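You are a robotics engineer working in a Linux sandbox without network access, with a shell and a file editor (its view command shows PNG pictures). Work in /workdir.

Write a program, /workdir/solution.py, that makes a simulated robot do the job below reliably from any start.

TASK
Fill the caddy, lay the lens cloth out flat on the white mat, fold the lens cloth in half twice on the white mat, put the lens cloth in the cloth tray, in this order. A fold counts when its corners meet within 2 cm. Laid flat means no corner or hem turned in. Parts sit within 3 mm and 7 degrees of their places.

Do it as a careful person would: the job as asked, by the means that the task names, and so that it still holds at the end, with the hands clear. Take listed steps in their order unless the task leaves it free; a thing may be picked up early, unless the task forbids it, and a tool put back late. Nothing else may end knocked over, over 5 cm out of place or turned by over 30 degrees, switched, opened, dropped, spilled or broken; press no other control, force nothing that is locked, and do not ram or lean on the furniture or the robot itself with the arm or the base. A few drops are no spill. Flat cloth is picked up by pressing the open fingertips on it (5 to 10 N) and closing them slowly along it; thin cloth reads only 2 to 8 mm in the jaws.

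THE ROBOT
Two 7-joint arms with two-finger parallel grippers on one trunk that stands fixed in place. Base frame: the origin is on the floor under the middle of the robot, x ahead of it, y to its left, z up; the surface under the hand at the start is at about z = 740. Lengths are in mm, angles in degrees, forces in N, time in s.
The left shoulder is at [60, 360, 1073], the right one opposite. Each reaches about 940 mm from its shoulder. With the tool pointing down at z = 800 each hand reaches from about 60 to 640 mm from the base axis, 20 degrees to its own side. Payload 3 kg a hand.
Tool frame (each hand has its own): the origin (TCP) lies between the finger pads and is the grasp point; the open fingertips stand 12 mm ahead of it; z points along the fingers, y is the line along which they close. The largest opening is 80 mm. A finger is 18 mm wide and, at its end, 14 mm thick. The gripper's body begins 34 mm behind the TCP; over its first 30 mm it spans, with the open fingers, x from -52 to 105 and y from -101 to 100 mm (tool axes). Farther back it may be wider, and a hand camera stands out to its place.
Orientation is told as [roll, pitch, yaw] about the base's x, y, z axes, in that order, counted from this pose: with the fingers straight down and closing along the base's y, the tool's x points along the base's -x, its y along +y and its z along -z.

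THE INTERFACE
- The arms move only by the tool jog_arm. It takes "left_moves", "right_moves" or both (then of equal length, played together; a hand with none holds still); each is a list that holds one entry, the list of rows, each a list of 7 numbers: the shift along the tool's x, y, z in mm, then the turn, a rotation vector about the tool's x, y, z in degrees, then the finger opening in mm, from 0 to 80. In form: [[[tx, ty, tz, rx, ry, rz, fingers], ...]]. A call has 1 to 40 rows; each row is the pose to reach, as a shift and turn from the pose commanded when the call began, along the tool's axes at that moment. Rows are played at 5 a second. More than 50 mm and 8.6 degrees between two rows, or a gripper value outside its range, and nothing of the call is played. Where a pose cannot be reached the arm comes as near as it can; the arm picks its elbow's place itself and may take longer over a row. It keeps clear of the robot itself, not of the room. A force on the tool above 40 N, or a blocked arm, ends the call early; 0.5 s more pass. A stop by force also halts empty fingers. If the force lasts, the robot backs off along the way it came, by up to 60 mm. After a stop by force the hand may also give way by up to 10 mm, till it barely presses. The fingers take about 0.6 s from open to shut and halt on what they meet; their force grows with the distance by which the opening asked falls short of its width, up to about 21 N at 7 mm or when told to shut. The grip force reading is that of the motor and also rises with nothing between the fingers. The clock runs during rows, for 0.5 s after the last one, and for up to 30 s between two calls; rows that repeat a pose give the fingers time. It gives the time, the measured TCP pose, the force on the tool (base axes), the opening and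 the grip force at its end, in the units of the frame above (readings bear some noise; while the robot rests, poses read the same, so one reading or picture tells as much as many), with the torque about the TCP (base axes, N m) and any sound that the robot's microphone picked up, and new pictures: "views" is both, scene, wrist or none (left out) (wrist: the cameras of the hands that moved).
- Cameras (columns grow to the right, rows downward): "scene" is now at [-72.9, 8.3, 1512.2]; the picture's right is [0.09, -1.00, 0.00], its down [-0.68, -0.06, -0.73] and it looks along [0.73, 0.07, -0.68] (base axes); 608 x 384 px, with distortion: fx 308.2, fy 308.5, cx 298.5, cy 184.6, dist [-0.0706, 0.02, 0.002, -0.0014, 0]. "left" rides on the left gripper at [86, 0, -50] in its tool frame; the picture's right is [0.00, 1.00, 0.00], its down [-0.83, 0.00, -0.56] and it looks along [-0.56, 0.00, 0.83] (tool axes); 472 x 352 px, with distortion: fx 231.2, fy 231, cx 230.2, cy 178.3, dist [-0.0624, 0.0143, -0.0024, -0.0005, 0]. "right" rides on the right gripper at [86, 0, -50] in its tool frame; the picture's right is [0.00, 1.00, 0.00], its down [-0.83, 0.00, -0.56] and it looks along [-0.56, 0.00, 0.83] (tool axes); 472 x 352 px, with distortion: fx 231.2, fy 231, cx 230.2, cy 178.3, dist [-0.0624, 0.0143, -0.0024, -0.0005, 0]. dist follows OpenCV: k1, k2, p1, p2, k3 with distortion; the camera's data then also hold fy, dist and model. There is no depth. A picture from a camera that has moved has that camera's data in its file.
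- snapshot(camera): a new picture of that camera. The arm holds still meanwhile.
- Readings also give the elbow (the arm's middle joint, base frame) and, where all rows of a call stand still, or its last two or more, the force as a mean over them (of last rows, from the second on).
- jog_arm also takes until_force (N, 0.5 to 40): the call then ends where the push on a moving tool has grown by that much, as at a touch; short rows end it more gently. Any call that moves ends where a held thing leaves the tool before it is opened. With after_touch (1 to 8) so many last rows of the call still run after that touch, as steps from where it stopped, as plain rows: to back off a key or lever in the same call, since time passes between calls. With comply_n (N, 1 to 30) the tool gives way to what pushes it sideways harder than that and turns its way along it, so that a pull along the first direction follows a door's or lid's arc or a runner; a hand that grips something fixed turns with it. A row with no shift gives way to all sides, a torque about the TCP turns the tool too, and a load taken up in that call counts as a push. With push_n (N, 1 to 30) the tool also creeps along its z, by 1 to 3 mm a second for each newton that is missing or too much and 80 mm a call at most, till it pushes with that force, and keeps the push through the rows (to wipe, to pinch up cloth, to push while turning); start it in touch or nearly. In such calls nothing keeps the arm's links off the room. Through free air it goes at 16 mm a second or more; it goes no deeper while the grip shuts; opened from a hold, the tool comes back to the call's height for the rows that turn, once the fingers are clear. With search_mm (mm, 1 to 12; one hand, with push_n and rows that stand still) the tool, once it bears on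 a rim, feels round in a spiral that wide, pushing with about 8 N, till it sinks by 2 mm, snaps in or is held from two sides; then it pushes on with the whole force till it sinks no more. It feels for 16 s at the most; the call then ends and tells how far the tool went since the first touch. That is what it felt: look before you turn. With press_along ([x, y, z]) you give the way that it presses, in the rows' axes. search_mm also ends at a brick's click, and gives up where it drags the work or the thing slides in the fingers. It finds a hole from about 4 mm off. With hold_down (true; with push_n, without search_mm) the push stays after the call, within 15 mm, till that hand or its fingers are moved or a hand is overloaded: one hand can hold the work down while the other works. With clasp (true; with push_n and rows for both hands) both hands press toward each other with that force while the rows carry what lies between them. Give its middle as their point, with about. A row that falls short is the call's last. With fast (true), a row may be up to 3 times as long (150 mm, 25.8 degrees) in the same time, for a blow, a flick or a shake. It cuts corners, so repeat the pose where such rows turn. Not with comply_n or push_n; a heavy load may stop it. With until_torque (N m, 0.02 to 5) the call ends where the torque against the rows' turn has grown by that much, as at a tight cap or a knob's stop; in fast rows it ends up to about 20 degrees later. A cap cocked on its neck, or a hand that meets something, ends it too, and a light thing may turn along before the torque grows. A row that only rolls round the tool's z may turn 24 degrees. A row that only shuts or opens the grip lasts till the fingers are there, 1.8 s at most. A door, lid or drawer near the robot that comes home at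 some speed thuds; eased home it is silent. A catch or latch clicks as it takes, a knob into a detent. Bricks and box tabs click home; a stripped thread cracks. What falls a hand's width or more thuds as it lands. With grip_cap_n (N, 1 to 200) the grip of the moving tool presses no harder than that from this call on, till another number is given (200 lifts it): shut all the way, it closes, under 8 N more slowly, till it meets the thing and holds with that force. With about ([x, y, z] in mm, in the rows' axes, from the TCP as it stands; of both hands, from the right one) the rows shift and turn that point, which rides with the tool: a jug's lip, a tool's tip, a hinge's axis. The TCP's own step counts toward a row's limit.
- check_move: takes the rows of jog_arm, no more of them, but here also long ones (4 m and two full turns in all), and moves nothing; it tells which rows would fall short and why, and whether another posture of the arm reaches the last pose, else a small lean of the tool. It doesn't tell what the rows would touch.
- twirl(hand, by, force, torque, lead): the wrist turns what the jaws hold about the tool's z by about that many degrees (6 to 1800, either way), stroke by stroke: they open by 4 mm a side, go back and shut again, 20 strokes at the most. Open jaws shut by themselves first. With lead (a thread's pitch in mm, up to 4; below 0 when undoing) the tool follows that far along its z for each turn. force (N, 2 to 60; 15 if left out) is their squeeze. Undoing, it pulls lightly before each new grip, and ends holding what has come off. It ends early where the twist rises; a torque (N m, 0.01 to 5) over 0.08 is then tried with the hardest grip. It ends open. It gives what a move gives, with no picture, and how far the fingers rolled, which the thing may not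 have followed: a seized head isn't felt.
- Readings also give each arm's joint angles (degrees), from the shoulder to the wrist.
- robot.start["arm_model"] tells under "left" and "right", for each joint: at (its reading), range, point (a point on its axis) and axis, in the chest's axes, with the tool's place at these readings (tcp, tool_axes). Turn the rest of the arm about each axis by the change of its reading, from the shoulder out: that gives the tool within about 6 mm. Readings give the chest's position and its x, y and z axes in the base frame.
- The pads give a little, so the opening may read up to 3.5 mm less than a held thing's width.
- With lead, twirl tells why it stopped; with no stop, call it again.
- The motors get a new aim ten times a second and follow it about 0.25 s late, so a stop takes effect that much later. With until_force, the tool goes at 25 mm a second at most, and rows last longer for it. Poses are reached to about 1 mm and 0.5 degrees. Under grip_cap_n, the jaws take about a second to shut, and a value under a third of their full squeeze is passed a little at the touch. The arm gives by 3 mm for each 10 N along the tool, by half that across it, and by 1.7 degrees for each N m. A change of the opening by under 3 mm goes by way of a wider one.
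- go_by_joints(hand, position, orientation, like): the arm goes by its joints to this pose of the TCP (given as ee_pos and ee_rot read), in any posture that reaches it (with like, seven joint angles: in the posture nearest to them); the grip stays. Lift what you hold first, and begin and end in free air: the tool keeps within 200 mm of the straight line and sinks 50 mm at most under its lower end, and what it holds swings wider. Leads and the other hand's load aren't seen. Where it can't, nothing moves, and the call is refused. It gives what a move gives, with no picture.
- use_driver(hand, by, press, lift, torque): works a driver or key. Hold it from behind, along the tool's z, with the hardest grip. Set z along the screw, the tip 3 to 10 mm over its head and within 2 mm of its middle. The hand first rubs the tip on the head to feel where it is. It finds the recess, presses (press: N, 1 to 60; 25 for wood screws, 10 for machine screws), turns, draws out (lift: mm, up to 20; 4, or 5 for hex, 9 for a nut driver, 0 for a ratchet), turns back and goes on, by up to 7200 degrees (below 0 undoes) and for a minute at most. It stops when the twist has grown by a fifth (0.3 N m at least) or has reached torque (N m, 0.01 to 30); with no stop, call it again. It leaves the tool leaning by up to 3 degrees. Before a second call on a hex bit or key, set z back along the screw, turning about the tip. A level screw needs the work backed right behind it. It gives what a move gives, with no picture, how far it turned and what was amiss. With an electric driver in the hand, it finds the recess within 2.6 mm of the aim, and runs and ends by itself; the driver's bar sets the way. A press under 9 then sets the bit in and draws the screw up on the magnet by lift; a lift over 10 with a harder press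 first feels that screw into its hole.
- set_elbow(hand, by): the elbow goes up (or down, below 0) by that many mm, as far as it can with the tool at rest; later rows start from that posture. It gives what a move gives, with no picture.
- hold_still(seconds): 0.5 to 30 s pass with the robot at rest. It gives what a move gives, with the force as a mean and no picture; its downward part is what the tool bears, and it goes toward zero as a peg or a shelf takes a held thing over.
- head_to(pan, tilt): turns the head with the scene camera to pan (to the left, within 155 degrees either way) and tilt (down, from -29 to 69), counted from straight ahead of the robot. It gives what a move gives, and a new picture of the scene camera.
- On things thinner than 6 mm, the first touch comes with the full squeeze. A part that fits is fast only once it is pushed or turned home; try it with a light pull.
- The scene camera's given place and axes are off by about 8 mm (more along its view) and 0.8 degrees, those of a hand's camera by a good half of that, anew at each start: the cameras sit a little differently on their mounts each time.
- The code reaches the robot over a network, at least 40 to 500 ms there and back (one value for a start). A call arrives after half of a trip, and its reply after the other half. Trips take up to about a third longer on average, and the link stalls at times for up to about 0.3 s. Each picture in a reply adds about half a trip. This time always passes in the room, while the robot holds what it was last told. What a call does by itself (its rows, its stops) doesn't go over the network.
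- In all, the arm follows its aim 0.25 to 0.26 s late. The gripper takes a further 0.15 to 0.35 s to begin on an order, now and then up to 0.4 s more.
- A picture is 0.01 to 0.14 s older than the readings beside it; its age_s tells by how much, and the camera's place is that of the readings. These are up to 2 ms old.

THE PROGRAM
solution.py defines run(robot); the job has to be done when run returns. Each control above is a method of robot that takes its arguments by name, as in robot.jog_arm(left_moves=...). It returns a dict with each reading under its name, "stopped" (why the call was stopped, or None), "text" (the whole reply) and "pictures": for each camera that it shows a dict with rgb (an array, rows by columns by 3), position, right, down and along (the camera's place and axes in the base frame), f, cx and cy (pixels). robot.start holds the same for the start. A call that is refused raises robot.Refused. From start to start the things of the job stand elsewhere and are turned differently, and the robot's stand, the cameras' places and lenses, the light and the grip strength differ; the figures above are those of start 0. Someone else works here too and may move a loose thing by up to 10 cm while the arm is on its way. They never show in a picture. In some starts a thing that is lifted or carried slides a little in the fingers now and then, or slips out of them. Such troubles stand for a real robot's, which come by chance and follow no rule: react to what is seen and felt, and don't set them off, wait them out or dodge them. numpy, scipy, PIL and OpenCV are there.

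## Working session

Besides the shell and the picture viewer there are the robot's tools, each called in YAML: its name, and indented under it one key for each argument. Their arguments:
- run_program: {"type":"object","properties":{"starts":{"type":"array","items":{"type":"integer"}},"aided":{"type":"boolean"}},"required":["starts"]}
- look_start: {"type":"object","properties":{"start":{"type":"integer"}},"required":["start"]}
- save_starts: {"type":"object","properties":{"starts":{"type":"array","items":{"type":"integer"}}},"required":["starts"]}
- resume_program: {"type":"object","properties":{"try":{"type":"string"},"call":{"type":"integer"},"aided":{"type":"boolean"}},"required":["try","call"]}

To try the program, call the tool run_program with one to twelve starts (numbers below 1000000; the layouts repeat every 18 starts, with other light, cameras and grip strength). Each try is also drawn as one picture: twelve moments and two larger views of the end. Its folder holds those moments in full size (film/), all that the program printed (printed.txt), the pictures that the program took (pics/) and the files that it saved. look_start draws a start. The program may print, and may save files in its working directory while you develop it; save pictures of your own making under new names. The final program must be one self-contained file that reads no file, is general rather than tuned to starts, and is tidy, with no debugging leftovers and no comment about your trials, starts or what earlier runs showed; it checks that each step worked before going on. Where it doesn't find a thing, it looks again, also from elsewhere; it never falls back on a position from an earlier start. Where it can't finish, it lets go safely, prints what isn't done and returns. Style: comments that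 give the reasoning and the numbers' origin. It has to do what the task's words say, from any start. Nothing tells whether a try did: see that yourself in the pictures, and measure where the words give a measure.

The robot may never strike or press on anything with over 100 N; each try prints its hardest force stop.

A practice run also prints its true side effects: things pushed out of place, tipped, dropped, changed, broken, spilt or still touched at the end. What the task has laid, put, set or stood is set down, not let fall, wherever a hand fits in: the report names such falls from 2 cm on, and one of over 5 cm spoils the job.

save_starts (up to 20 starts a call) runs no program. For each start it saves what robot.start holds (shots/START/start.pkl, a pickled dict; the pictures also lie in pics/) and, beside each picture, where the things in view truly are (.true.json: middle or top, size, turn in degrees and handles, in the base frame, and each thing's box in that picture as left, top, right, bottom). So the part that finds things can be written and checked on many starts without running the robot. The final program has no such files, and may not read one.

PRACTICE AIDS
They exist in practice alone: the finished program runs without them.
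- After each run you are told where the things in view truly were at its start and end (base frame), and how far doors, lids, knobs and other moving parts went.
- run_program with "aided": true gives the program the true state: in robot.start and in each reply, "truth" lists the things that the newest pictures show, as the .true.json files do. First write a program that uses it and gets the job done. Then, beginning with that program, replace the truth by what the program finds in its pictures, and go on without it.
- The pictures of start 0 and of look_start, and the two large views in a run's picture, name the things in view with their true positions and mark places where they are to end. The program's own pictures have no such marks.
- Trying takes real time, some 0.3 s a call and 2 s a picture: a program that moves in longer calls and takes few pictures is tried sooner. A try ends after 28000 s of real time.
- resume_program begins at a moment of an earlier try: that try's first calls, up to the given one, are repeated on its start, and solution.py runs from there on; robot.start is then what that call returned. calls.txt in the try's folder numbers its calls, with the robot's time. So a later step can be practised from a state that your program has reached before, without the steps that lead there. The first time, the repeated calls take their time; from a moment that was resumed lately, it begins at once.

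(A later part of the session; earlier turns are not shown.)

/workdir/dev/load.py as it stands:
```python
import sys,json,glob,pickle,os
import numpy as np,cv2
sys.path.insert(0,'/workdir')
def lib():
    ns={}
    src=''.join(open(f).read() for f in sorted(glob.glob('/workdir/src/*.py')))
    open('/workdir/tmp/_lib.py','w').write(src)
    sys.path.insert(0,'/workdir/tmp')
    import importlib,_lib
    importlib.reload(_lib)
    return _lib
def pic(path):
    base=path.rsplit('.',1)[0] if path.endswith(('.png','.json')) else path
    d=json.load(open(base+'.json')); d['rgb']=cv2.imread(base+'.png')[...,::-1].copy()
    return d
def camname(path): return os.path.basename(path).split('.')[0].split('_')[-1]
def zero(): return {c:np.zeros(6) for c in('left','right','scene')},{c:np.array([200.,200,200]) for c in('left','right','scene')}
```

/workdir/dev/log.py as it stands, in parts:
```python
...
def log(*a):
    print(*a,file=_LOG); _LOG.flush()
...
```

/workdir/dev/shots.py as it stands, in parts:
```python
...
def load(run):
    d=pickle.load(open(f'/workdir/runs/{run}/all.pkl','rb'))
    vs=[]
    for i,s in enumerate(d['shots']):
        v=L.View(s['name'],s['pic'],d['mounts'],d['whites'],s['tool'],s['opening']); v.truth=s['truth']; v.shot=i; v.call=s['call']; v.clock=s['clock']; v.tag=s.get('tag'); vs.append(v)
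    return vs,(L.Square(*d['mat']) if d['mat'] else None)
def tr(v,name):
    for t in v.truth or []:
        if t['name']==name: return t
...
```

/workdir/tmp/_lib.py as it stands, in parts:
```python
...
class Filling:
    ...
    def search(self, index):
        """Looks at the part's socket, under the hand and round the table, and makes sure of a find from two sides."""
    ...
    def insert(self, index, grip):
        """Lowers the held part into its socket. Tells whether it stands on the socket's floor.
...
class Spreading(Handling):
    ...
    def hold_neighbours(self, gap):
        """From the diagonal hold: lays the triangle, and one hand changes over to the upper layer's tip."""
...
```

View /workdir/tmp/a.png

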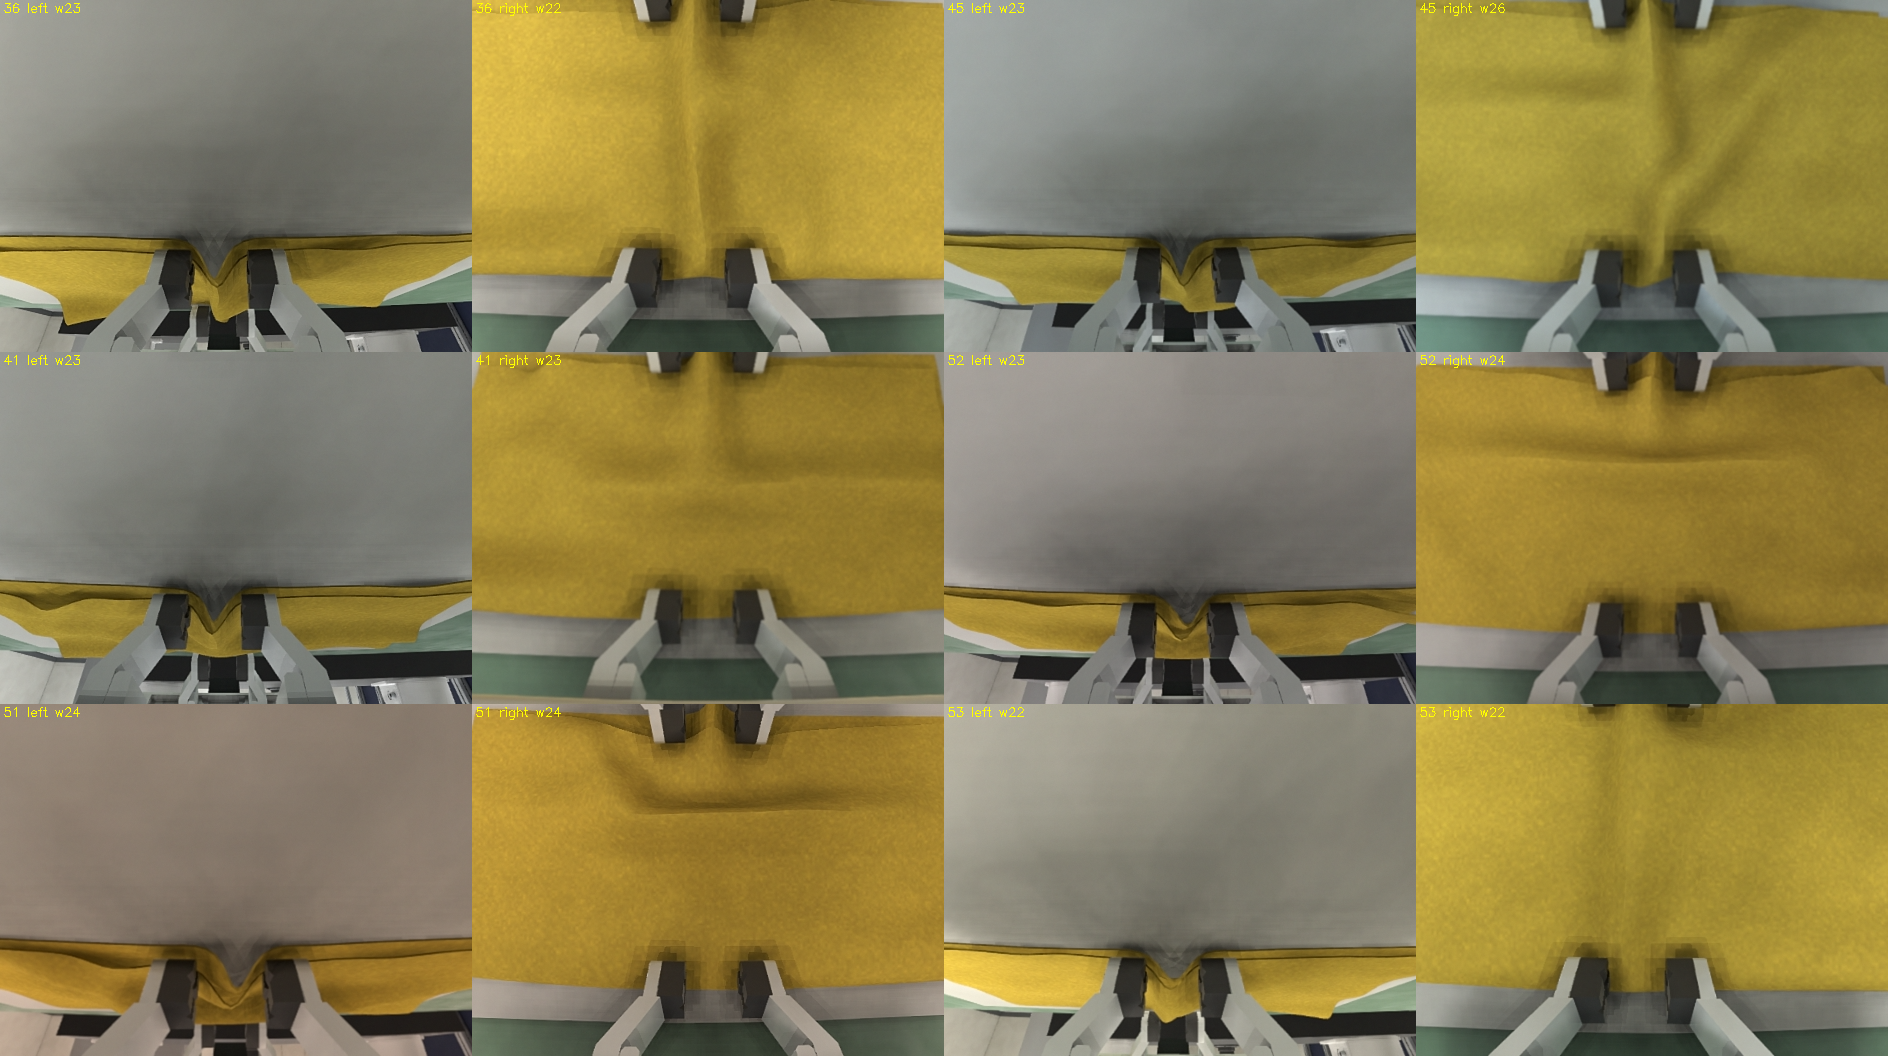

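```bash
cd /workdir && sed -n '/filled/,$p' runs/096_start37/log.txt | cut -c1-190 | head -60; echo; grep -A14 "^12[4-9]\|^13" runs/096_start37/joints.txt | cut -c1-150 | head -30
```

```text
filled c84 186s real 239
[190s c86] SEE shot 33 a0.314 at [584, -506] t-41 [236, 147] blunt 92 hems 0  TRUE [[699, -506], [651, -594], [576, -590], [525, -395]] sides [206, 100, 75, 201] max 236 top 788 open 0.33
  > gather c86
  c90 pinch r [669, -524, 758, 90, 0, 0] w6.5
  > hold_diagonal c91
  > take_lowest c91
  tip shot 35 [634, -176, 1013] [634, -175, 1009]
  tip shot 37 [636, -175, 1013] [634, -176, 1009]
  > take_lowest c103
  tip shot 39 [679, -208, 924] [676, -189, 918]
  tip shot 41 [679, -207, 924] [679, -186, 919]
[259s c113] stretch(410) -> 386.40
  > hold_neighbours c113
[286s c122] !! jog_arm stopped: stopped in row 19 (right hand): the held thing left the tool; the commanded pose is now the measured one
  c123 pinch r [684, -172, 756, 122, 0, 0] w2.2
[293s c125] !! jog_arm stopped: stopped in row 13 (right hand): the held thing left the tool; the commanded pose is now the measured one
  MISHAP c125 in hold_neighbours: the cloth is not in the fingers [2.0, 0.0]
[316s c134] SEE shot 43 a0.248 at [720, -271] t-27 [165, 188] blunt 71 hems 0  TRUE [[605, -318], [825, -231], [663, -203], [739, -172]] sides [198, 236, 164, 82] max 237 top 791 open 0.26
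  > gather c134
  c138 pinch r [750, -263, 759, 90, 0, 0] w3.6
  > hold_diagonal c139
  > take_lowest c139
[341s c140] !! jog_arm stopped: stopped in row 8 (right hand): the held thing left the tool; the commanded pose is now the measured one
  MISHAP c140 in take_lowest: the cloth is not in the fingers [79.8, 0.7]
  MISHAP c140 in hold_diagonal: the cloth is not in the fingers [79.8, 0.7]
[350s c144] SEE shot 44 a0.253 at [691, -298] t27 [182, 155] blunt 78 hems 0  TRUE [[610, -314], [758, -330], [724, -294], [809, -328]] sides [199, 149, 50, 91] max 199 top 781 open 0.28
  > gather c144
[366s c148] !! jog_arm stopped: stopped in row 20 (right hand): the held thing left the tool; the commanded pose is now the measured one
  c149 pinch r [738, -280, 757, 90, 0, 0] w2.5
  > hold_diagonal c150
  > take_lowest c150
[377s c151] !! jog_arm stopped: stopped in row 25 (right hand): the held thing left the tool; the commanded pose is now the measured one
  MISHAP c151 in take_lowest: the cloth is not in the fingers [79.8, 0.0]
  MISHAP c151 in hold_diagonal: the cloth is not in the fingers [79.8, 0.0]
[386s c155] SEE shot 45 a0.277 at [678, -217] t-10 [148, 269] blunt 120 hems 2  TRUE [[635, -326], [645, -188], [772, -94], [750, -263]] sides [131, 138, 158, 170] max 269 top 795 open 0.31
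  > gather c155
  c159 pinch r [708, -250, 756, 90, 0, 0] w1.6
  > hold_diagonal c160
  > take_lowest c160
[412s c161] !! jog_arm stopped: stopped in row 7 (right hand): the held thing left the tool; the commanded pose is now the measured one
  MISHAP c161 in take_lowest: the cloth is not in the fingers [79.8, 0.0]
  MISHAP c161 in hold_diagonal: the cloth is not in the fingers [79.8, 0.0]
[420s c165] SEE shot 46 a0.266 at [685, -242] t19 [194, 151] blunt 67 hems 0  TRUE [[630, -318], [662, -192], [671, -156], [716, -247]] sides [112, 130, 44, 102] max 169 top 794 open 0.27
  > gather c165
  c169 pinch r [732, -253, 756, 90, 0, 0] w2.5
  > hold_diagonal c170
  > take_lowest c170
[447s c171] !! jog_arm stopped: stopped in row 10 (right hand): the held thing left the tool; the commanded pose is now the measured one
  MISHAP c171 in take_lowest: the cloth is not in the fingers [79.8, 0.0]
  MISHAP c171 in hold_diagonal: the cloth is not in the fingers [79.8, 0.0]
[455s c175] SEE shot 47 a0.234 at [630, -234] t20 [127, 233] blunt 62 hems 0  TRUE [[629, -315], [623, -263], [531, -149], [688, -282]] sides [67, 52, 146, 205] max 206 top 793 open 0.24
  > gather c175
  c179 pinch r [664, -246, 758, 90, 0, 0] w2.8
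  > hold_diagonal c180
  > take_lowest c180
[476s c181] !! jog_arm stopped: stopped in row 8 (right hand): the force on the tool passed its limit at 40 N (the readings are from after the stop); the commanded pose is now the measured o
  MISHAP c181 in take_lowest: the cloth is not in the fingers [79.8, 0.3]
  MISHAP c181 in hold_diagonal: the cloth is not in the fingers [79.8, 0.3]
[484s c185] SEE shot 48 a0.306 at [632, -230] t0 [186, 190] blunt 80 hems 0  TRUE [[604, -327], [678, -238], [610, -134], [554, -329]] sides [50, 115, 124, 202] max 203 top 801 open 0.3
  > gather c185

13 34 jog_ ([586, 294, 881], [20, 15, -12, 132, 6, 34, 3]) ([397, -649, 1052], [-6, -20, -33, 139, -13, 58, -31])
15 37 jog_ ([585, 293, 873], [20, 16, -12, 132, 6, 33, 3]) ([397, -649, 1052], [-6, -20, -33, 139, -13, 58, -31])
16 40 jog_ ([586, 292, 828], [21, 22, -12, 131, 10, 28, 0]) ([397, -649, 1052], [-6, -20, -33, 139, -13, 58, -31])
18 43 jog_ ([586, 292, 828], [21, 22, -12, 131, 10, 28, 0]) ([397, -649, 1052], [-6, -20, -33, 139, -13, 58, -31])
20 48 jog_ ([810, 208, 869], [18, 54, -10, 66, 9, 60, 8]) ([397, -650, 1052], [-6, -20, -33, 139, -13, 58, -31])
22 51 jog_ ([808, 225, 856], [10, 52, -2, 71, 18, 56, -2]) ([397, -649, 1052], [-6, -20, -33, 139, -13, 58, -31])
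23 56 jog_ ([810, 208, 836], [17, 57, -9, 66, 9, 58, 7]) ([397, -650, 1052], [-6, -20, -33, 139, -13, 58, -31])
24 58 jog_ ([810, 208, 836], [17, 57, -9, 66, 9, 58, 8]) ([397, -650, 1052], [-6, -20, -33, 139, -13, 58, -31])
25 60 jog_ ([809, 207, 879], [18, 53, -9, 67, 9, 61, 8]) ([397, -650, 1052], [-6, -20, -33, 139, -13, 58, -31])
27 65 jog_ ([756, 277, 880], [-3, 35, 10, 104, 16, 27, -54]) ([397, -650, 1052], [-6, -20, -33, 139, -13, 58, -31])
29 68 jog_ ([757, 277, 838], [-4, 39, 10, 103, 16, 23, -55]) ([397, -650, 1052], [-6, -20, -33, 139, -13, 58, -31])
30 72 jog_ ([756, 276, 793], [-4, 45, 11, 101, 16, 20, -56]) ([397, -650, 1052], [-6, -20, -33, 139, -13, 58, -31])
32 74 jog_ ([756, 276, 793], [-4, 45, 11, 101, 16, 20, -56]) ([397, -650, 1052], [-6, -20, -33, 139, -13, 58, -31])
34 82 jog_ ([808, 154, 836], [40, 67, -37, 58, 16, 63, 90]) ([397, -650, 1052], [-6, -20, -33, 139, -13, 58, -31])
36 84 jog_ ([799, 156, 822], [47, 62, -39, 79, 17, 39, 93]) ([397, -650, 1052], [-6, -20, -33, 139, -13, 58, -31])
--
124 290 jog_ ([600, 53, 768], [48, 42, -19, 110, 39, 32, -90]) ([673, -155, 782], [23, 41, -5, 104, 6, 35, -107])
125 293 jog_ ([644, -27, 1038], [50, 27, -24, 91, 28, 60, -74]) ([646, -227, 1043], [12, 9, -3, 112, 19, 57, -91])
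126 295 jog_ ([645, -26, 1036], [50, 27, -24, 91, 28, 60, -74]) ([647, -227, 1041], [12, 10, -3, 112, 19, 57, -91])
127 297 jog_ ([645, -26, 1036], [50, 26, -24, 91, 28, 60, -74]) ([646, -348, 1040], [4, 9, -8, 113, 19, 60, -103])
128 301 jog_ ([645, -26, 1036], [50, 26, -24, 91, 28, 60, -74]) ([401, -650, 1052], [-19, -17, -20, 139, -7, 57, -35])
129 305 jog_ ([675, -214, 786], [54, 74, -21, 51, 28, 40, -57]) ([401, -650, 1052], [-19, -17, -20, 139, -7, 57, -35])
130 307 jog_ ([675, -214, 786], [54, 74, -21, 51, 28, 40, -57]) ([401, -650, 1052], [-19, -17, -20, 139, -7, 57, -35])
131 309 jog_ ([675, -214, 897], [56, 61, -22, 59, 25, 46, -57]) ([401, -650, 1052], [-19, -17, -20, 139, -7, 57, -35])
132 313 jog_ ([465, 182, 1034], [72, -22, -46, 141, -19, 57, 19]) ([633, -217, 1032], [4, 10, 10, 112, -2, 58, 15])
133 316 go_b ([465, 182, 1033], [23, -16, 0, 142, 0, 54, 4]) ([633, -217, 1033], [5, 10, 10, 112, -2, 58, 15])
135 321 jog_ ([459, 149, 1030], [25, -14, 3, 140, 1, 54, 7]) ([748, -259, 932], [-6, 35, 18, 91, -12, 56, -75])
136 322 jog_ ([459, 149, 1030], [25, -14, 3, 140, 1, 54, 7]) ([747, -262, 801], [-4, 47, 15, 91, -15, 44, -73])
137 324 jog_ ([459, 149, 1030], [25, -14, 3, 140, 1, 54, 7]) ([749, -263, 767], [-4, 51, 14, 89, -16, 42, -73])
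138 336 jog_ ([459, 149, 1030], [25, -14, 3, 140, 1, 54, 7]) ([750, -263, 759], [-4, 52, 13, 89, -17, 41, -72])
```

```bash
cd /workdir && for s in 42 46 49; do echo == $s; sed -n '/filled/,$p' runs/096_start$s/log.txt | grep "SEE\|filled\|MISHAP\|> gather\|> lay\|> slide\|stretch" | sed 's/ sides.*//; s/shot //; s/, /,/g; s/ c[0-9]*\]/]/' | tr '\n' ' ' | sed 's/\[\([0-9]*s\)\] SEE/\n\1/g; s/  */ /g' | cut -c1-250; echo; done; sed -n '1,/filled/p' runs/096_start39/log.txt | cut -c1-200
```

```text
== 42
filled c165 380s real 490 
385s 60 a0.186 at [602,-93] t-45 [199,111] blunt 61 hems 0 TRUE [[663,-75],[662,-163],[612,-182],[598,-16]] > gather c167 [446s] stretch(410) -> 267.80 [471s] stretch(410) -> 350.40 [512s] stretch(300) -> 237.50 > lay_toward c217 
530s 75 a0.422 at [569,225] t-45 [192,305] blunt 150 hems 0 TRUE [[503,297],[541,56],[589,310],[725,253]] > gather c224 [609s] stretch(410) -> 393.90 [651s] stretch(300) -> 254.65 > lay_toward c269 
669s 87 a0.751 at [637,188] t-4 [226,279] blunt 23 hems 3 TRUE [[730,50],[561,54],[582,319],[756,320]] [698s] stretch(257.76) -> 240.00 > lay_away c284 
713s 88 a0.750 at [746,187] t-3 [249,292] blunt 61 hems 3 TRUE [[830,49],[615,55],[633,318],[791,302]] [737s] stretch(252.42) -> 229.41 > lay_toward c297 
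750s 89 a0.786 at [643,184] t-2 [236,289] blunt 26 hems 3 TRUE [[759,47],[554,48],[566,318],[757,317]] > slide c302 

== 46
filled c128 230s real 321 
234s 45 a0.238 at [618,-211] t-28 [178,179] blunt 79 hems 0 TRUE [[692,-184],[680,-259],[554,-280],[623,-133]] > gather c130 [285s] stretch(410) -> 360.30 [317s] stretch(300) -> 219.31 > lay_toward c168 
332s 56 a0.456 at [572,154] t-38 [167,352] blunt 137 hems 0 TRUE [[520,-42],[515,192],[712,276],[518,200]] > gather c175 [383s] stretch(410) -> 369.11 [420s] stretch(300) -> 226.71 > lay_toward c213 
438s 67 a0.319 at [564,139] t-29 [149,346] blunt 129 hems 1 TRUE [[539,-46],[583,190],[688,272],[554,194]] > gather c221 [493s] stretch(410) -> 358.20 [524s] stretch(300) -> 216.30 > lay_toward c259 
538s 77 a0.718 at [631,112] t15 [246,275] blunt 70 hems 3 TRUE [[548,-42],[579,192],[713,275],[772,14]] [564s] stretch(256.98) -> 236.31 > lay_away c272 
576s 78 a0.791 at [737,70] t3 [236,284] blunt 24 hems 3 TRUE [[635,-77],[614,189],[811,215],[814,-49]] [599s] stretch(254.01) -> 236.00 > lay_toward c286 
611s 79 a0.748 at [636,94] t4 [229,284] blunt 32 hems 3 TRUE [[570,-45],[592,213],[739,238],[753,-30]] > slide c291 
637s 80 a0.912 at [749,85] t-1 [277,277] blunt 39 hems 3 TRUE [[609,-44],[611,214],[888,221],[850,-24]] > slide c300 
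653s 81 a0.943 at [730,89] t1 [281,277] blunt 32 hems 3 TRUE [[593,-55],[589,221],[867,226],[848,-24]] 

== 49
filled c127 254s real 338 
258s 47 a0.294 at [547,-62] t-45 [221,162] blunt 102 hems 0 TRUE [[652,-91],[598,-146],[528,-136],[517,63]] > gather c129 [314s] stretch(410) -> 375.20 [349s] stretch(300) -> 231.41 > lay_toward c169 
365s 58 a0.390 at [577,292] t-30 [165,346] blunt 130 hems 1 TRUE [[562,110],[544,345],[708,424],[590,358]] > gather c176 [425s] stretch(410) -> 371.40 [459s] stretch(300) -> 220.91 > lay_toward c214 
475s 68 a0.745 at [641,241] t-4 [237,294] blunt 40 hems 3 TRUE [[540,99],[741,110],[766,382],[567,358]] [500s] stretch(240.92) -> 222.81 > lay_away c228 
513s 69 a0.751 at [718,228] t-6 [234,287] blunt 38 hems 3 TRUE [[593,100],[791,102],[777,357],[611,363]] [536s] stretch(254.64) -> 231.40 > lay_toward c241 
549s 70 a0.752 at [639,232] t-2 [230,277] blunt 24 hems 3 TRUE [[547,97],[737,91],[755,363],[556,365]] > slide c246 
575s 71 a0.886 at [795,228] t1 [271,277] blunt 23 hems 3 TRUE [[668,91],[922,95],[928,366],[660,357]] > slide c255 
592s 72 a0.921 at [728,227] t-2 [279,282] blunt 28 hems 3 TRUE [[583,94],[847,90],[869,360],[593,371]] [618s] stretch(260.12) -> 234.31 > lay_toward c269 
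630s 73 a0.765 at [644,233] t1 [235,278] blunt 30 hems 3 TRUE [[549,92],[745,100],[756,373],[558,368]] > slide c274 
656s 74 a0.925 at [790,226] t1 [285,276] blunt 27 hems 3 TRUE [[657,89],[919,94],[921,366],[648,359]] > slide c283 
672s 75 a0.917 at [729,226] t-2 [280,281] blunt 32 hems 3 TRUE [[585,93],[848,89],[869,357],[593,370]] [693s] stretch(257.25) -> 229.21 > lay_toward c297 
706s 76 a0.724 at [649,239] t3 [227,277] blunt 19 hems 3 TRUE [[569,112],[753,110],[753,370],[562,366]] > slide c302 
731s 77 a0.897 at [793,230] t-2 [281,273] blunt 45 hems 3 TRUE [[655,108],[868,117],[929,360],[657,363]] > slide c311 
748s 78 a0.911 at [733,223] t-2 [277,278] blunt 28 hems 3 TRUE [[589,97],[851,90],[873,353],[599,368]] 

filled c117 201s real 275
[207s c120] SEE shot 45 a0.308 at [569, -100] t38 [151, 210] blunt 65 hems 0  TRUE [[684, -131], [614, -177], [546, -177], [555, -40]] sides [159, 83, 68, 138] max 159 top 789 open 0.33
  > gather c120
  c124 pinch r [644, -128, 761, 90, 0, 0] w6.2
  > hold_diagonal c125
  > take_lowest c125
  tip shot 47 [630, 113, 1025] [610, 99, 1015]
  tip shot 49 [633, 116, 1028] [609, 99, 1015]
  > take_lowest c136
  tip shot 51 [621, 37, 938] [620, 38, 935]
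  tip shot 53 [623, 38, 941] [624, 39, 935]
[264s c146] stretch(410) -> 347.81
  > hold_neighbours c146
  c155 pinch l [692, 118, 756, -130, 0, 0] w2.3
[294s c158] stretch(300) -> 234.42
  > lay_toward c158
[308s c163] SEE shot 55 a0.764 at [622, 207] t12 [269, 275] blunt 83 hems 3  TRUE [[515, 56], [594, 299], [719, 364], [782, 104]] sides [271, 255, 140, 267] max 370 top 759 open 0.83
  > take_hem c163
  c169 pinch l [679, 336, 756, -80, 0, 0] w2.3 r [718, 121, 757, 100, -2, 16] w2.1
[334s c172] stretch(249.72) -> 224.61
  > lay_away c172
[347s c178] SEE shot 56 a0.782 at [737, 169] t1 [233, 286] blunt 26 hems 3  TRUE [[635, 27], [620, 291], [809, 314], [816, 43]] sides [181, 264, 190, 271] max 336 top 769 open 0.8
  > take_hem c178
  c182 pinch l [676, 272, 755, -88, 0, 0] w2.4 r [686, 52, 756, 93, 0, 0] w2.3
[370s c185] stretch(252.92) -> 231.71
  > lay_toward c185
[382s c190] SEE shot 57 a0.775 at [647, 185] t0 [228, 288] blunt 22 hems 3  TRUE [[573, 48], [566, 319], [760, 323], [757, 50]] sides [184, 271, 194, 273] max 333 top 758 open 0.82
  > slide c190
[408s c199] SEE shot 58 a0.943 at [786, 183] t-1 [277, 274] blunt 12 hems 3  TRUE [[647, 50], [651, 317], [926, 320], [921, 44]] sides [274, 267, 275, 276] max 388 top 749 open 1.0
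  > slide c199
[425s c206] SEE shot 59 a0.960 at [731, 180] t-2 [279, 279] blunt 15 hems 3  TRUE [[591, 43], [597, 322], [874, 314], [865, 40]] sides [274, 279, 277, 274] max 392 top 746 open 1.0
  > fold_first c206
  EVEN right +0.02 F 7.5
  EVEN left -0.06 F 7.0
  BEFORE l -0.06 F7.0 r +0.03 F5.3 438s
[444s c214] !! jog_arm stopped: stopped in row 13 (left hand): the held thing left the tool; the commanded pose is now the measured one
AB pinched #60 c216 445s x [612, 617, 853, 846] y [43, 321, 317, 40] z [1, 1, 1, 1] max 365 h 18 l w2.0 r w2.0
AB down #61 c221 455s x [723, 724, 725, 723] y [43, 320, 320, 46] z [1, 2, 3, 1] max 277 h 28 l w2.0 r w2.0
  laid 460s
[464s c225] SEE shot 62 a0.479 at [657, 182] t0 [140, 278] blunt 10 hems 3  TRUE [[723, 43], [724, 320], [725, 320], [723, 46]] sides [3, 277, 1, 274] max 277 top 748 open 0.52
  > fold_second c225
edges [[1.0, 0.5], [1.0, 0.5]]
edges [[5.0, 4.5], [5.0, 4.5]]
  EVEN left -0.06 +0.08 +0.10 -0.11 -0.04 F 6.4
edges [[4.0, 3.5], [-14.0, -14.5]]
  EVEN left +0.05 F 7.0
  BEFORE l +0.05 F7.0 r +0.03 F1.3 499s
AB at24 #68 c252 503s x [727, 728, 729, 723] y [50, 314, 311, 53] z [1, 3, 3, 2] max 264 h 16
  BEFORE l +0.05 F5.9 r +0.02 F-0.2 503s
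  BEFORE r +0.02 F5.3 516s
AB pinched #69 c259 522s x [723, 720, 702, 711] y [60, 303, 299, 62] z [1, 5, 2, 2] max 243 h 37 l w3.6 r w1.9
AB down #70 c264 533s x [720, 717, 693, 718] y [303, 308, 304, 297] z [2, 7, 4, 1] max 27 h 34 l w3.5 r w1.9
  laid 538s
[545s c269] SEE shot 71 a0.239 at [654, 232] t3 [140, 145] blunt 35 hems 0  TRUE [[719, 303], [715, 306], [698, 300], [717, 297]] sides [6, 7, 18, 19] max 21 top 769 open 0.26
TOP shot 72 c271 corner [716.7, 303.6] facing 48.3 ground 742.0 i1 x [2, -2, -19, 0] y [-1, 2, -3, -7] z [2, 7, 3, 1] max 21 est 20 3
TOP shot 73 c280 corner [716.7, 303.6] facing 48.3 ground 742.0 i1 x [2, -1, -3, 0] y [-1, 2, -4, -7] z [2, 7, 5, 1] max 11 est 6 3
  > stow c280
  c282 tray shot 74 [893.0, -94.0] -6.809051513671875 TRUE {'top': [893.0, -94.0, 744.0], 'yaw': -97.0}
  > slide_tray c282
  c291 tray shot 75 [659.0, -111.0] -35.639808654785156 TRUE {'top': [660.0, -111.0, 744.0], 'yaw': -126.0}
[590s c293] SEE shot 76 a0.236 at [653, 232] t2 [141, 146] blunt 38 hems 0  TRUE [[719, 303], [716, 306], [714, 299], [717, 297]] sides [6, 6, 7, 5] max 11 top 767 open 0.26
[619s c302] SEE shot 77 a0.220 at [655, -116] t-30 [142, 143] blunt 27 hems 0  TRUE [[634, -22], [624, -30], [636, -31], [639, -23]] sides [5, 13, 12, 9] max 17 top 777 open 0.25
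TOP shot 78 c304 corner [633.2, -24.7] facing 104.7 ground 744.0 i1 x [3, -9, -4, 4] y [1, 5, -6, -4] z [1, 6, 5, 1] max 17 est 8 2
  > slide_tray c306
  c315 tray shot 79 [892.0, -93.0] -6.340187072753906 TRUE {'top': [892.0, -93.0, 744.0], 'yaw': -97.0}
DONE c315 646s
real 1458
```

```bash
cd /workdir && python3 - <<'E'
import sys,re,glob; sys.path.insert(0,'/workdir/dev')
from shots import *
vs,_=load('096_start39'); last=None
for v in vs:
    t=tr(v,'caddy')
    if t:
        k=(t.get('centre'),t.get('yaw'))
        if k!=last: print(v.shot,v.call,round(v.clock),k); last=k
for b in ('094','095','096'):
    out=[]
    for f in sorted(glob.glob(f'/workdir/runs/{b}*/log.txt')):
        t=open(f).read()
        for m in re.finditer(r'> hold_neighbours(.*?)SEE shot \d+ a(\S+)',t,re.S):
            g=re.search(r'stretch\(300\) -> (\S+)',m[1]); w=re.search(r'pinch . \[.*?\] w(\S+)',m[1])
            out.append(f"{f.split('start')[1][:2]}:w{w and w[1]},g{g and g[1][:3]},a{m[2][:4]}")
    print(b,' '.join(out))
E
python3 dev/shots.py tmp/a.png 4 1 096_start37:42,43,45,48 096_start49:71,72,75,78 096_start46:55,56,80,81
```

```text
1 4 9 ([810.0, 515.0, 752.0], -90.0)
30 81 141 ([835.0, 514.0, 752.0], -79.0)
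43 115 199 ([835.0, 513.0, 752.0], -79.0)
094 37:w2.4,g243,a0.75 38:w2.7,g251,a0.79 39:w12.2,g244,a0.72 39:w2.6,g206,a0.42 39:w2.4,g225,a0.70 39:w0.1,gNone,a0.33 39:w2.4,g274,a0.75 40:w1.7,g259,a0.75 40:w2.5,g250,a0.73 41:w2.2,g247,a0.74 42:w1.9,g241,a0.69 43:w2.1,g245,a0.80 44:w1.8,g233,a0.67 44:w0.0,gNone,a0.47 44:w2.2,g207,a0.68 45:w2.1,g231,a0.69 45:w12.2,g232,a0.71 47:w2.4,g241,a0.72 47:w2.2,g243,a0.81 47:w2.0,g234,a0.72 49:w3.8,g223,a0.70 49:w1.8,g232,a0.68 49:w2.5,g272,a0.57 50:w2.2,g236,a0.76 50:w4.0,g247,a0.71
095 37:w12.8,g227,a0.40 37:w12.1,g240,a0.55 37:w2.4,g238,a0.72 38:w2.3,g235,a0.72 38:w3.0,g251,a0.73 39:w0.0,gNone,a0.46 39:w2.1,g248,a0.80 40:w2.1,g228,a0.67 41:w2.4,g244,a0.71 43:w2.0,g248,a0.69 43:w2.8,g252,a0.75 44:w2.3,g223,a0.67 44:w2.2,g233,a0.78 45:w2.2,g235,a0.74 45:w2.0,g265,a0.75 47:w1.8,g250,a0.69 49:w3.9,g242,a0.86 49:w3.7,g242,a0.70 50:w3.5,g240,a0.82 50:w3.4,g243,a0.40 50:w2.1,g255,a0.79
096 36:w2.2,g254,a0.71 37:w2.2,gNone,a0.24 39:w2.3,g234,a0.76 41:w2.5,g262,a0.68 42:w2.2,g237,a0.42 42:w4.1,g254,a0.75 45:w2.3,g238,a0.73 46:w2.8,g219,a0.45 46:w4.6,g226,a0.31 46:w2.1,g216,a0.71 48:w2.5,g230,a0.58 48:w0.0,gNone,a0.37 48:w1.7,g229,a0.70 49:w12.8,g231,a0.39 49:w4.2,g220,a0.74 51:w3.2,g254,a0.71 52:w4.1,g243,a0.72 53:w2.2,g233,a0.71
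```

View /workdir/tmp/a.png

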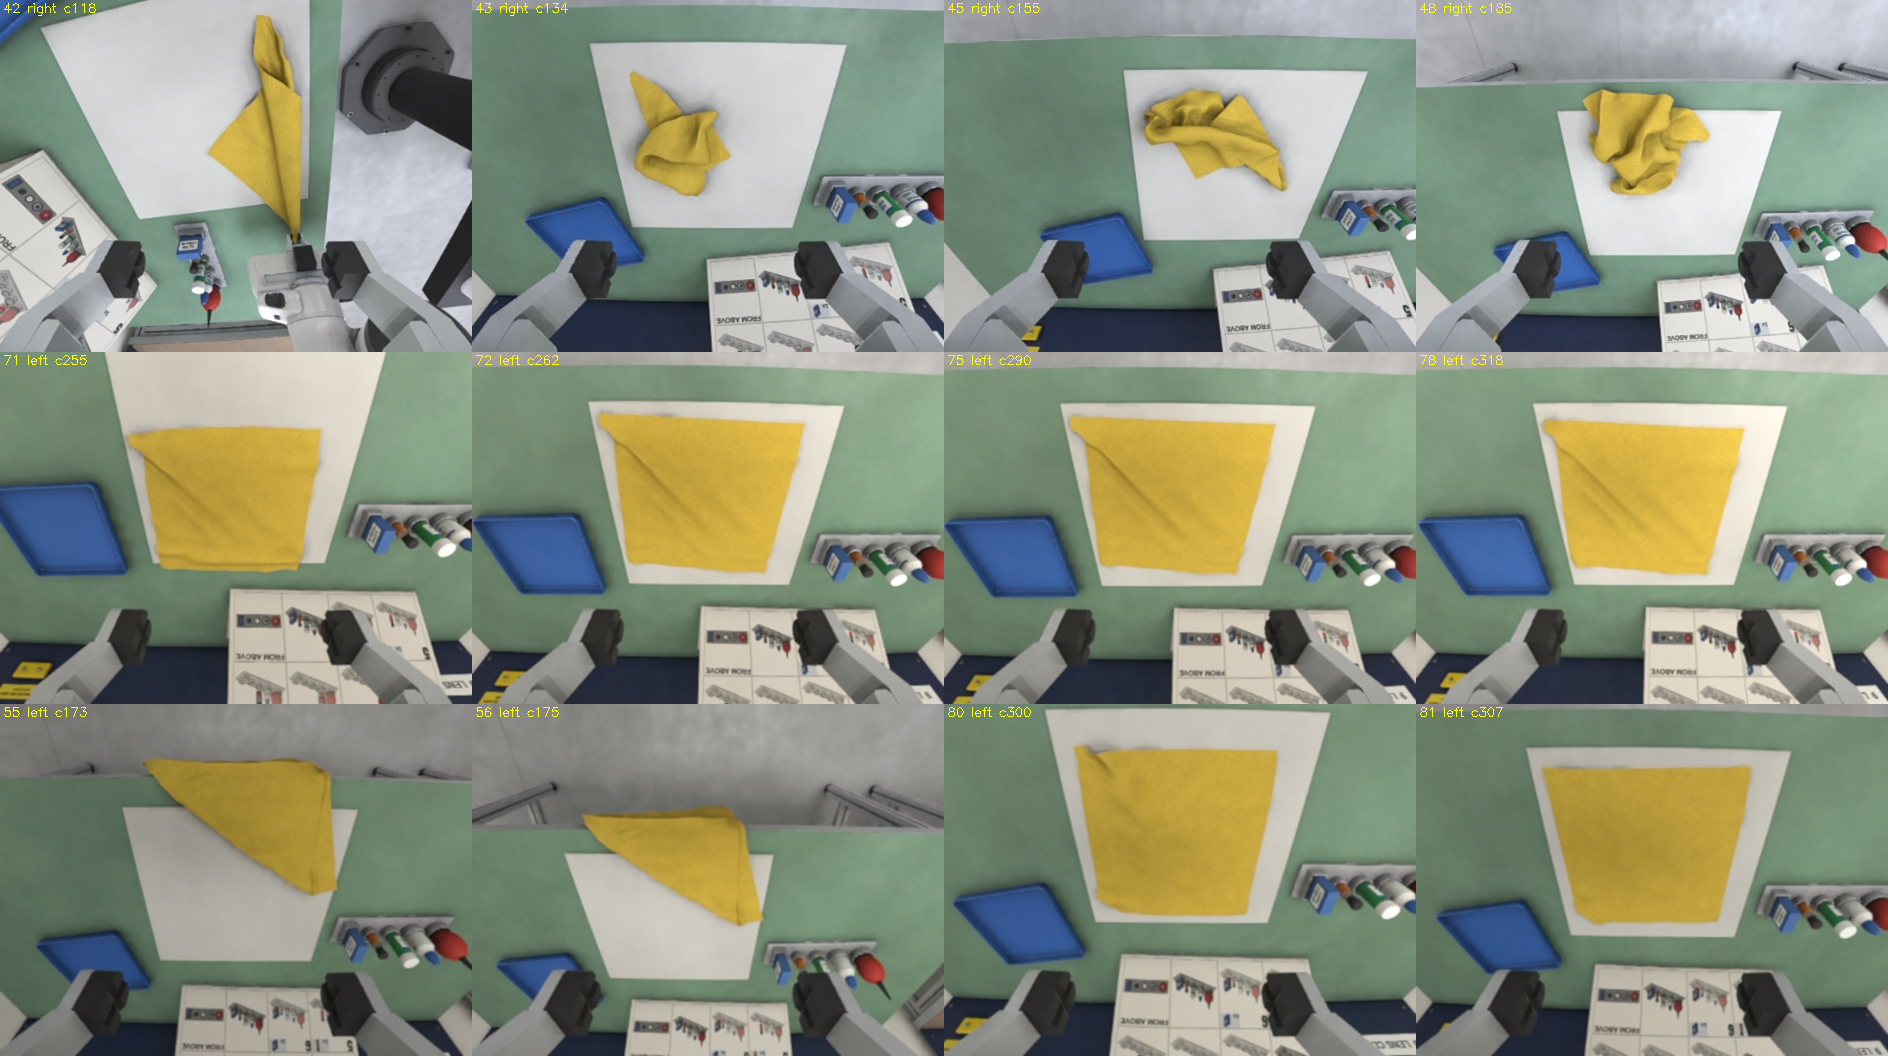

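```bash
cd /workdir && grep -c "passed its limit" runs/0[789]*/log.txt | grep -v ":0"; python3 - <<'E'
import sys,re,glob; sys.path.insert(0,'/workdir/dev')
from shots import *
vs,_=load('096_start39')
print([(v.shot,v.call,(tr(v,'caddy') or {}).get('yaw')) for v in vs[20:34]])
vs,_=load('096_start37')
for i in (41,42,43): t=tr(vs[i],'lens cloth'); print(i,t['own_corners'],t['top_z'])
E
awk '$1>=66 && $1<=82' runs/096_start39/joints.txt | cut -c1-75; awk '$1>=112 && $1<=125' runs/096_start37/joints.txt | cut -c1-150; python3 dev/shots.py tmp/a.png 4 1 096_start39:27-30 096_start41:63,64,69 096_start36:59
```

```text
runs/070_start0/log.txt:8
runs/070_start1/log.txt:6
runs/070_start13/log.txt:4
runs/070_start14/log.txt:13
runs/070_start16/log.txt:2
runs/070_start2/log.txt:1
runs/078_start9/log.txt:3
runs/079_start1/log.txt:3
runs/079_start11/log.txt:3
runs/079_start13/log.txt:6
runs/079_start3/log.txt:9
runs/096_start37/log.txt:2
[(20, 51, -90.0), (21, 56, -90.0), (22, 58, -90.0), (23, 61, -90.0), (24, 65, -90.0), (25, 67, -90.0), (26, 72, -90.0), (27, 74, -90.0), (28, 77, -90.0), (29, 79, -90.0), (30, 81, -79.0), (31, 87, -79.0), (32, 89, -79.0), (33, 91, -79.0)]
41 [[679.0, -186.0, 919.0], [646.0, -184.0, 1012.0], [656.0, -172.0, 1201.0], [573.0, -213.0, 1062.0]] 1251.0
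42 [[635.0, -331.0, 743.0], [736.0, -156.0, 745.0], [600.0, 67.0, 742.0], [681.0, -138.0, 743.0]] 782.0
43 [[605.0, -318.0, 743.0], [825.0, -231.0, 743.0], [663.0, -203.0, 743.0], [739.0, -172.0, 743.0]] 791.0
66 118 jog_ ([808, 463, 836], [12, 54, -25, 78, 16, 46, 47]) ([400, -650, 1
68 120 jog_ ([800, 468, 822], [7, 49, -17, 90, 25, 27, 38]) ([400, -650, 10
69 124 jog_ ([809, 462, 802], [12, 57, -24, 77, 16, 43, 47]) ([400, -651, 1
70 126 jog_ ([809, 463, 802], [12, 57, -24, 78, 16, 43, 47]) ([400, -650, 1
71 128 jog_ ([810, 463, 880], [13, 50, -26, 78, 14, 50, 47]) ([400, -650, 1
73 131 jog_ ([572, 433, 878], [21, 15, -28, 134, 12, 33, 43]) ([400, -650, 
75 132 jog_ ([572, 432, 837], [18, 21, -25, 134, 18, 28, 39]) ([400, -650, 
76 135 jog_ ([573, 433, 792], [15, 27, -20, 132, 23, 24, 36]) ([400, -650, 
78 137 jog_ ([573, 433, 792], [15, 27, -20, 132, 23, 24, 36]) ([400, -650, 
80 141 jog_ ([809, 421, 832], [2, 54, -10, 72, 10, 54, -10]) ([400, -650, 1
82 144 jog_ ([572, 434, 812], [18, 24, -24, 133, 22, 26, 36]) ([400, -650, 
112 253 jog_ ([646, -47, 1120], [50, 24, -24, 83, 30, 67, -71]) ([652, -313, 1121], [10, 6, -12, 104, 23, 71, -99])
113 259 jog_ ([650, 13, 1119], [48, 19, -25, 90, 28, 66, -76]) ([650, -374, 1121], [6, 7, -15, 103, 23, 74, -105])
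114 265 jog_ ([600, 53, 768], [47, 41, -18, 110, 38, 31, -89]) ([599, -329, 766], [11, 32, -7, 126, 29, 25, -112])
115 267 jog_ ([600, 53, 768], [47, 41, -18, 110, 38, 31, -89]) ([599, -329, 766], [11, 32, -7, 126, 30, 25, -112])
116 269 jog_ ([600, 53, 768], [47, 41, -18, 110, 38, 31, -89]) ([596, -327, 876], [15, 16, -12, 130, 20, 36, -103])
117 271 jog_ ([600, 53, 768], [47, 41, -18, 110, 38, 31, -89]) ([678, -244, 1030], [23, 16, -13, 104, 4, 60, -72])
119 275 jog_ ([600, 53, 768], [47, 41, -18, 110, 38, 31, -89]) ([686, -170, 928], [23, 27, -7, 102, 4, 51, -108])
120 277 jog_ ([600, 53, 768], [48, 42, -19, 110, 39, 32, -90]) ([688, -170, 794], [22, 41, -6, 102, 6, 38, -109])
121 279 jog_ ([600, 53, 768], [48, 42, -19, 110, 39, 32, -90]) ([682, -173, 762], [22, 44, -5, 102, 7, 34, -109])
122 286 jog_ ([600, 53, 768], [48, 42, -19, 110, 39, 32, -90]) ([683, -172, 756], [21, 45, -5, 101, 6, 33, -109])
123 288 jog_ ([600, 53, 768], [48, 42, -19, 110, 39, 32, -90]) ([684, -172, 756], [21, 45, -5, 101, 6, 33, -109])
124 290 jog_ ([600, 53, 768], [48, 42, -19, 110, 39, 32, -90]) ([673, -155, 782], [23, 41, -5, 104, 6, 35, -107])
125 293 jog_ ([644, -27, 1038], [50, 27, -24, 91, 28, 60, -74]) ([646, -227, 1043], [12, 9, -3, 112, 19, 57, -91])
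```

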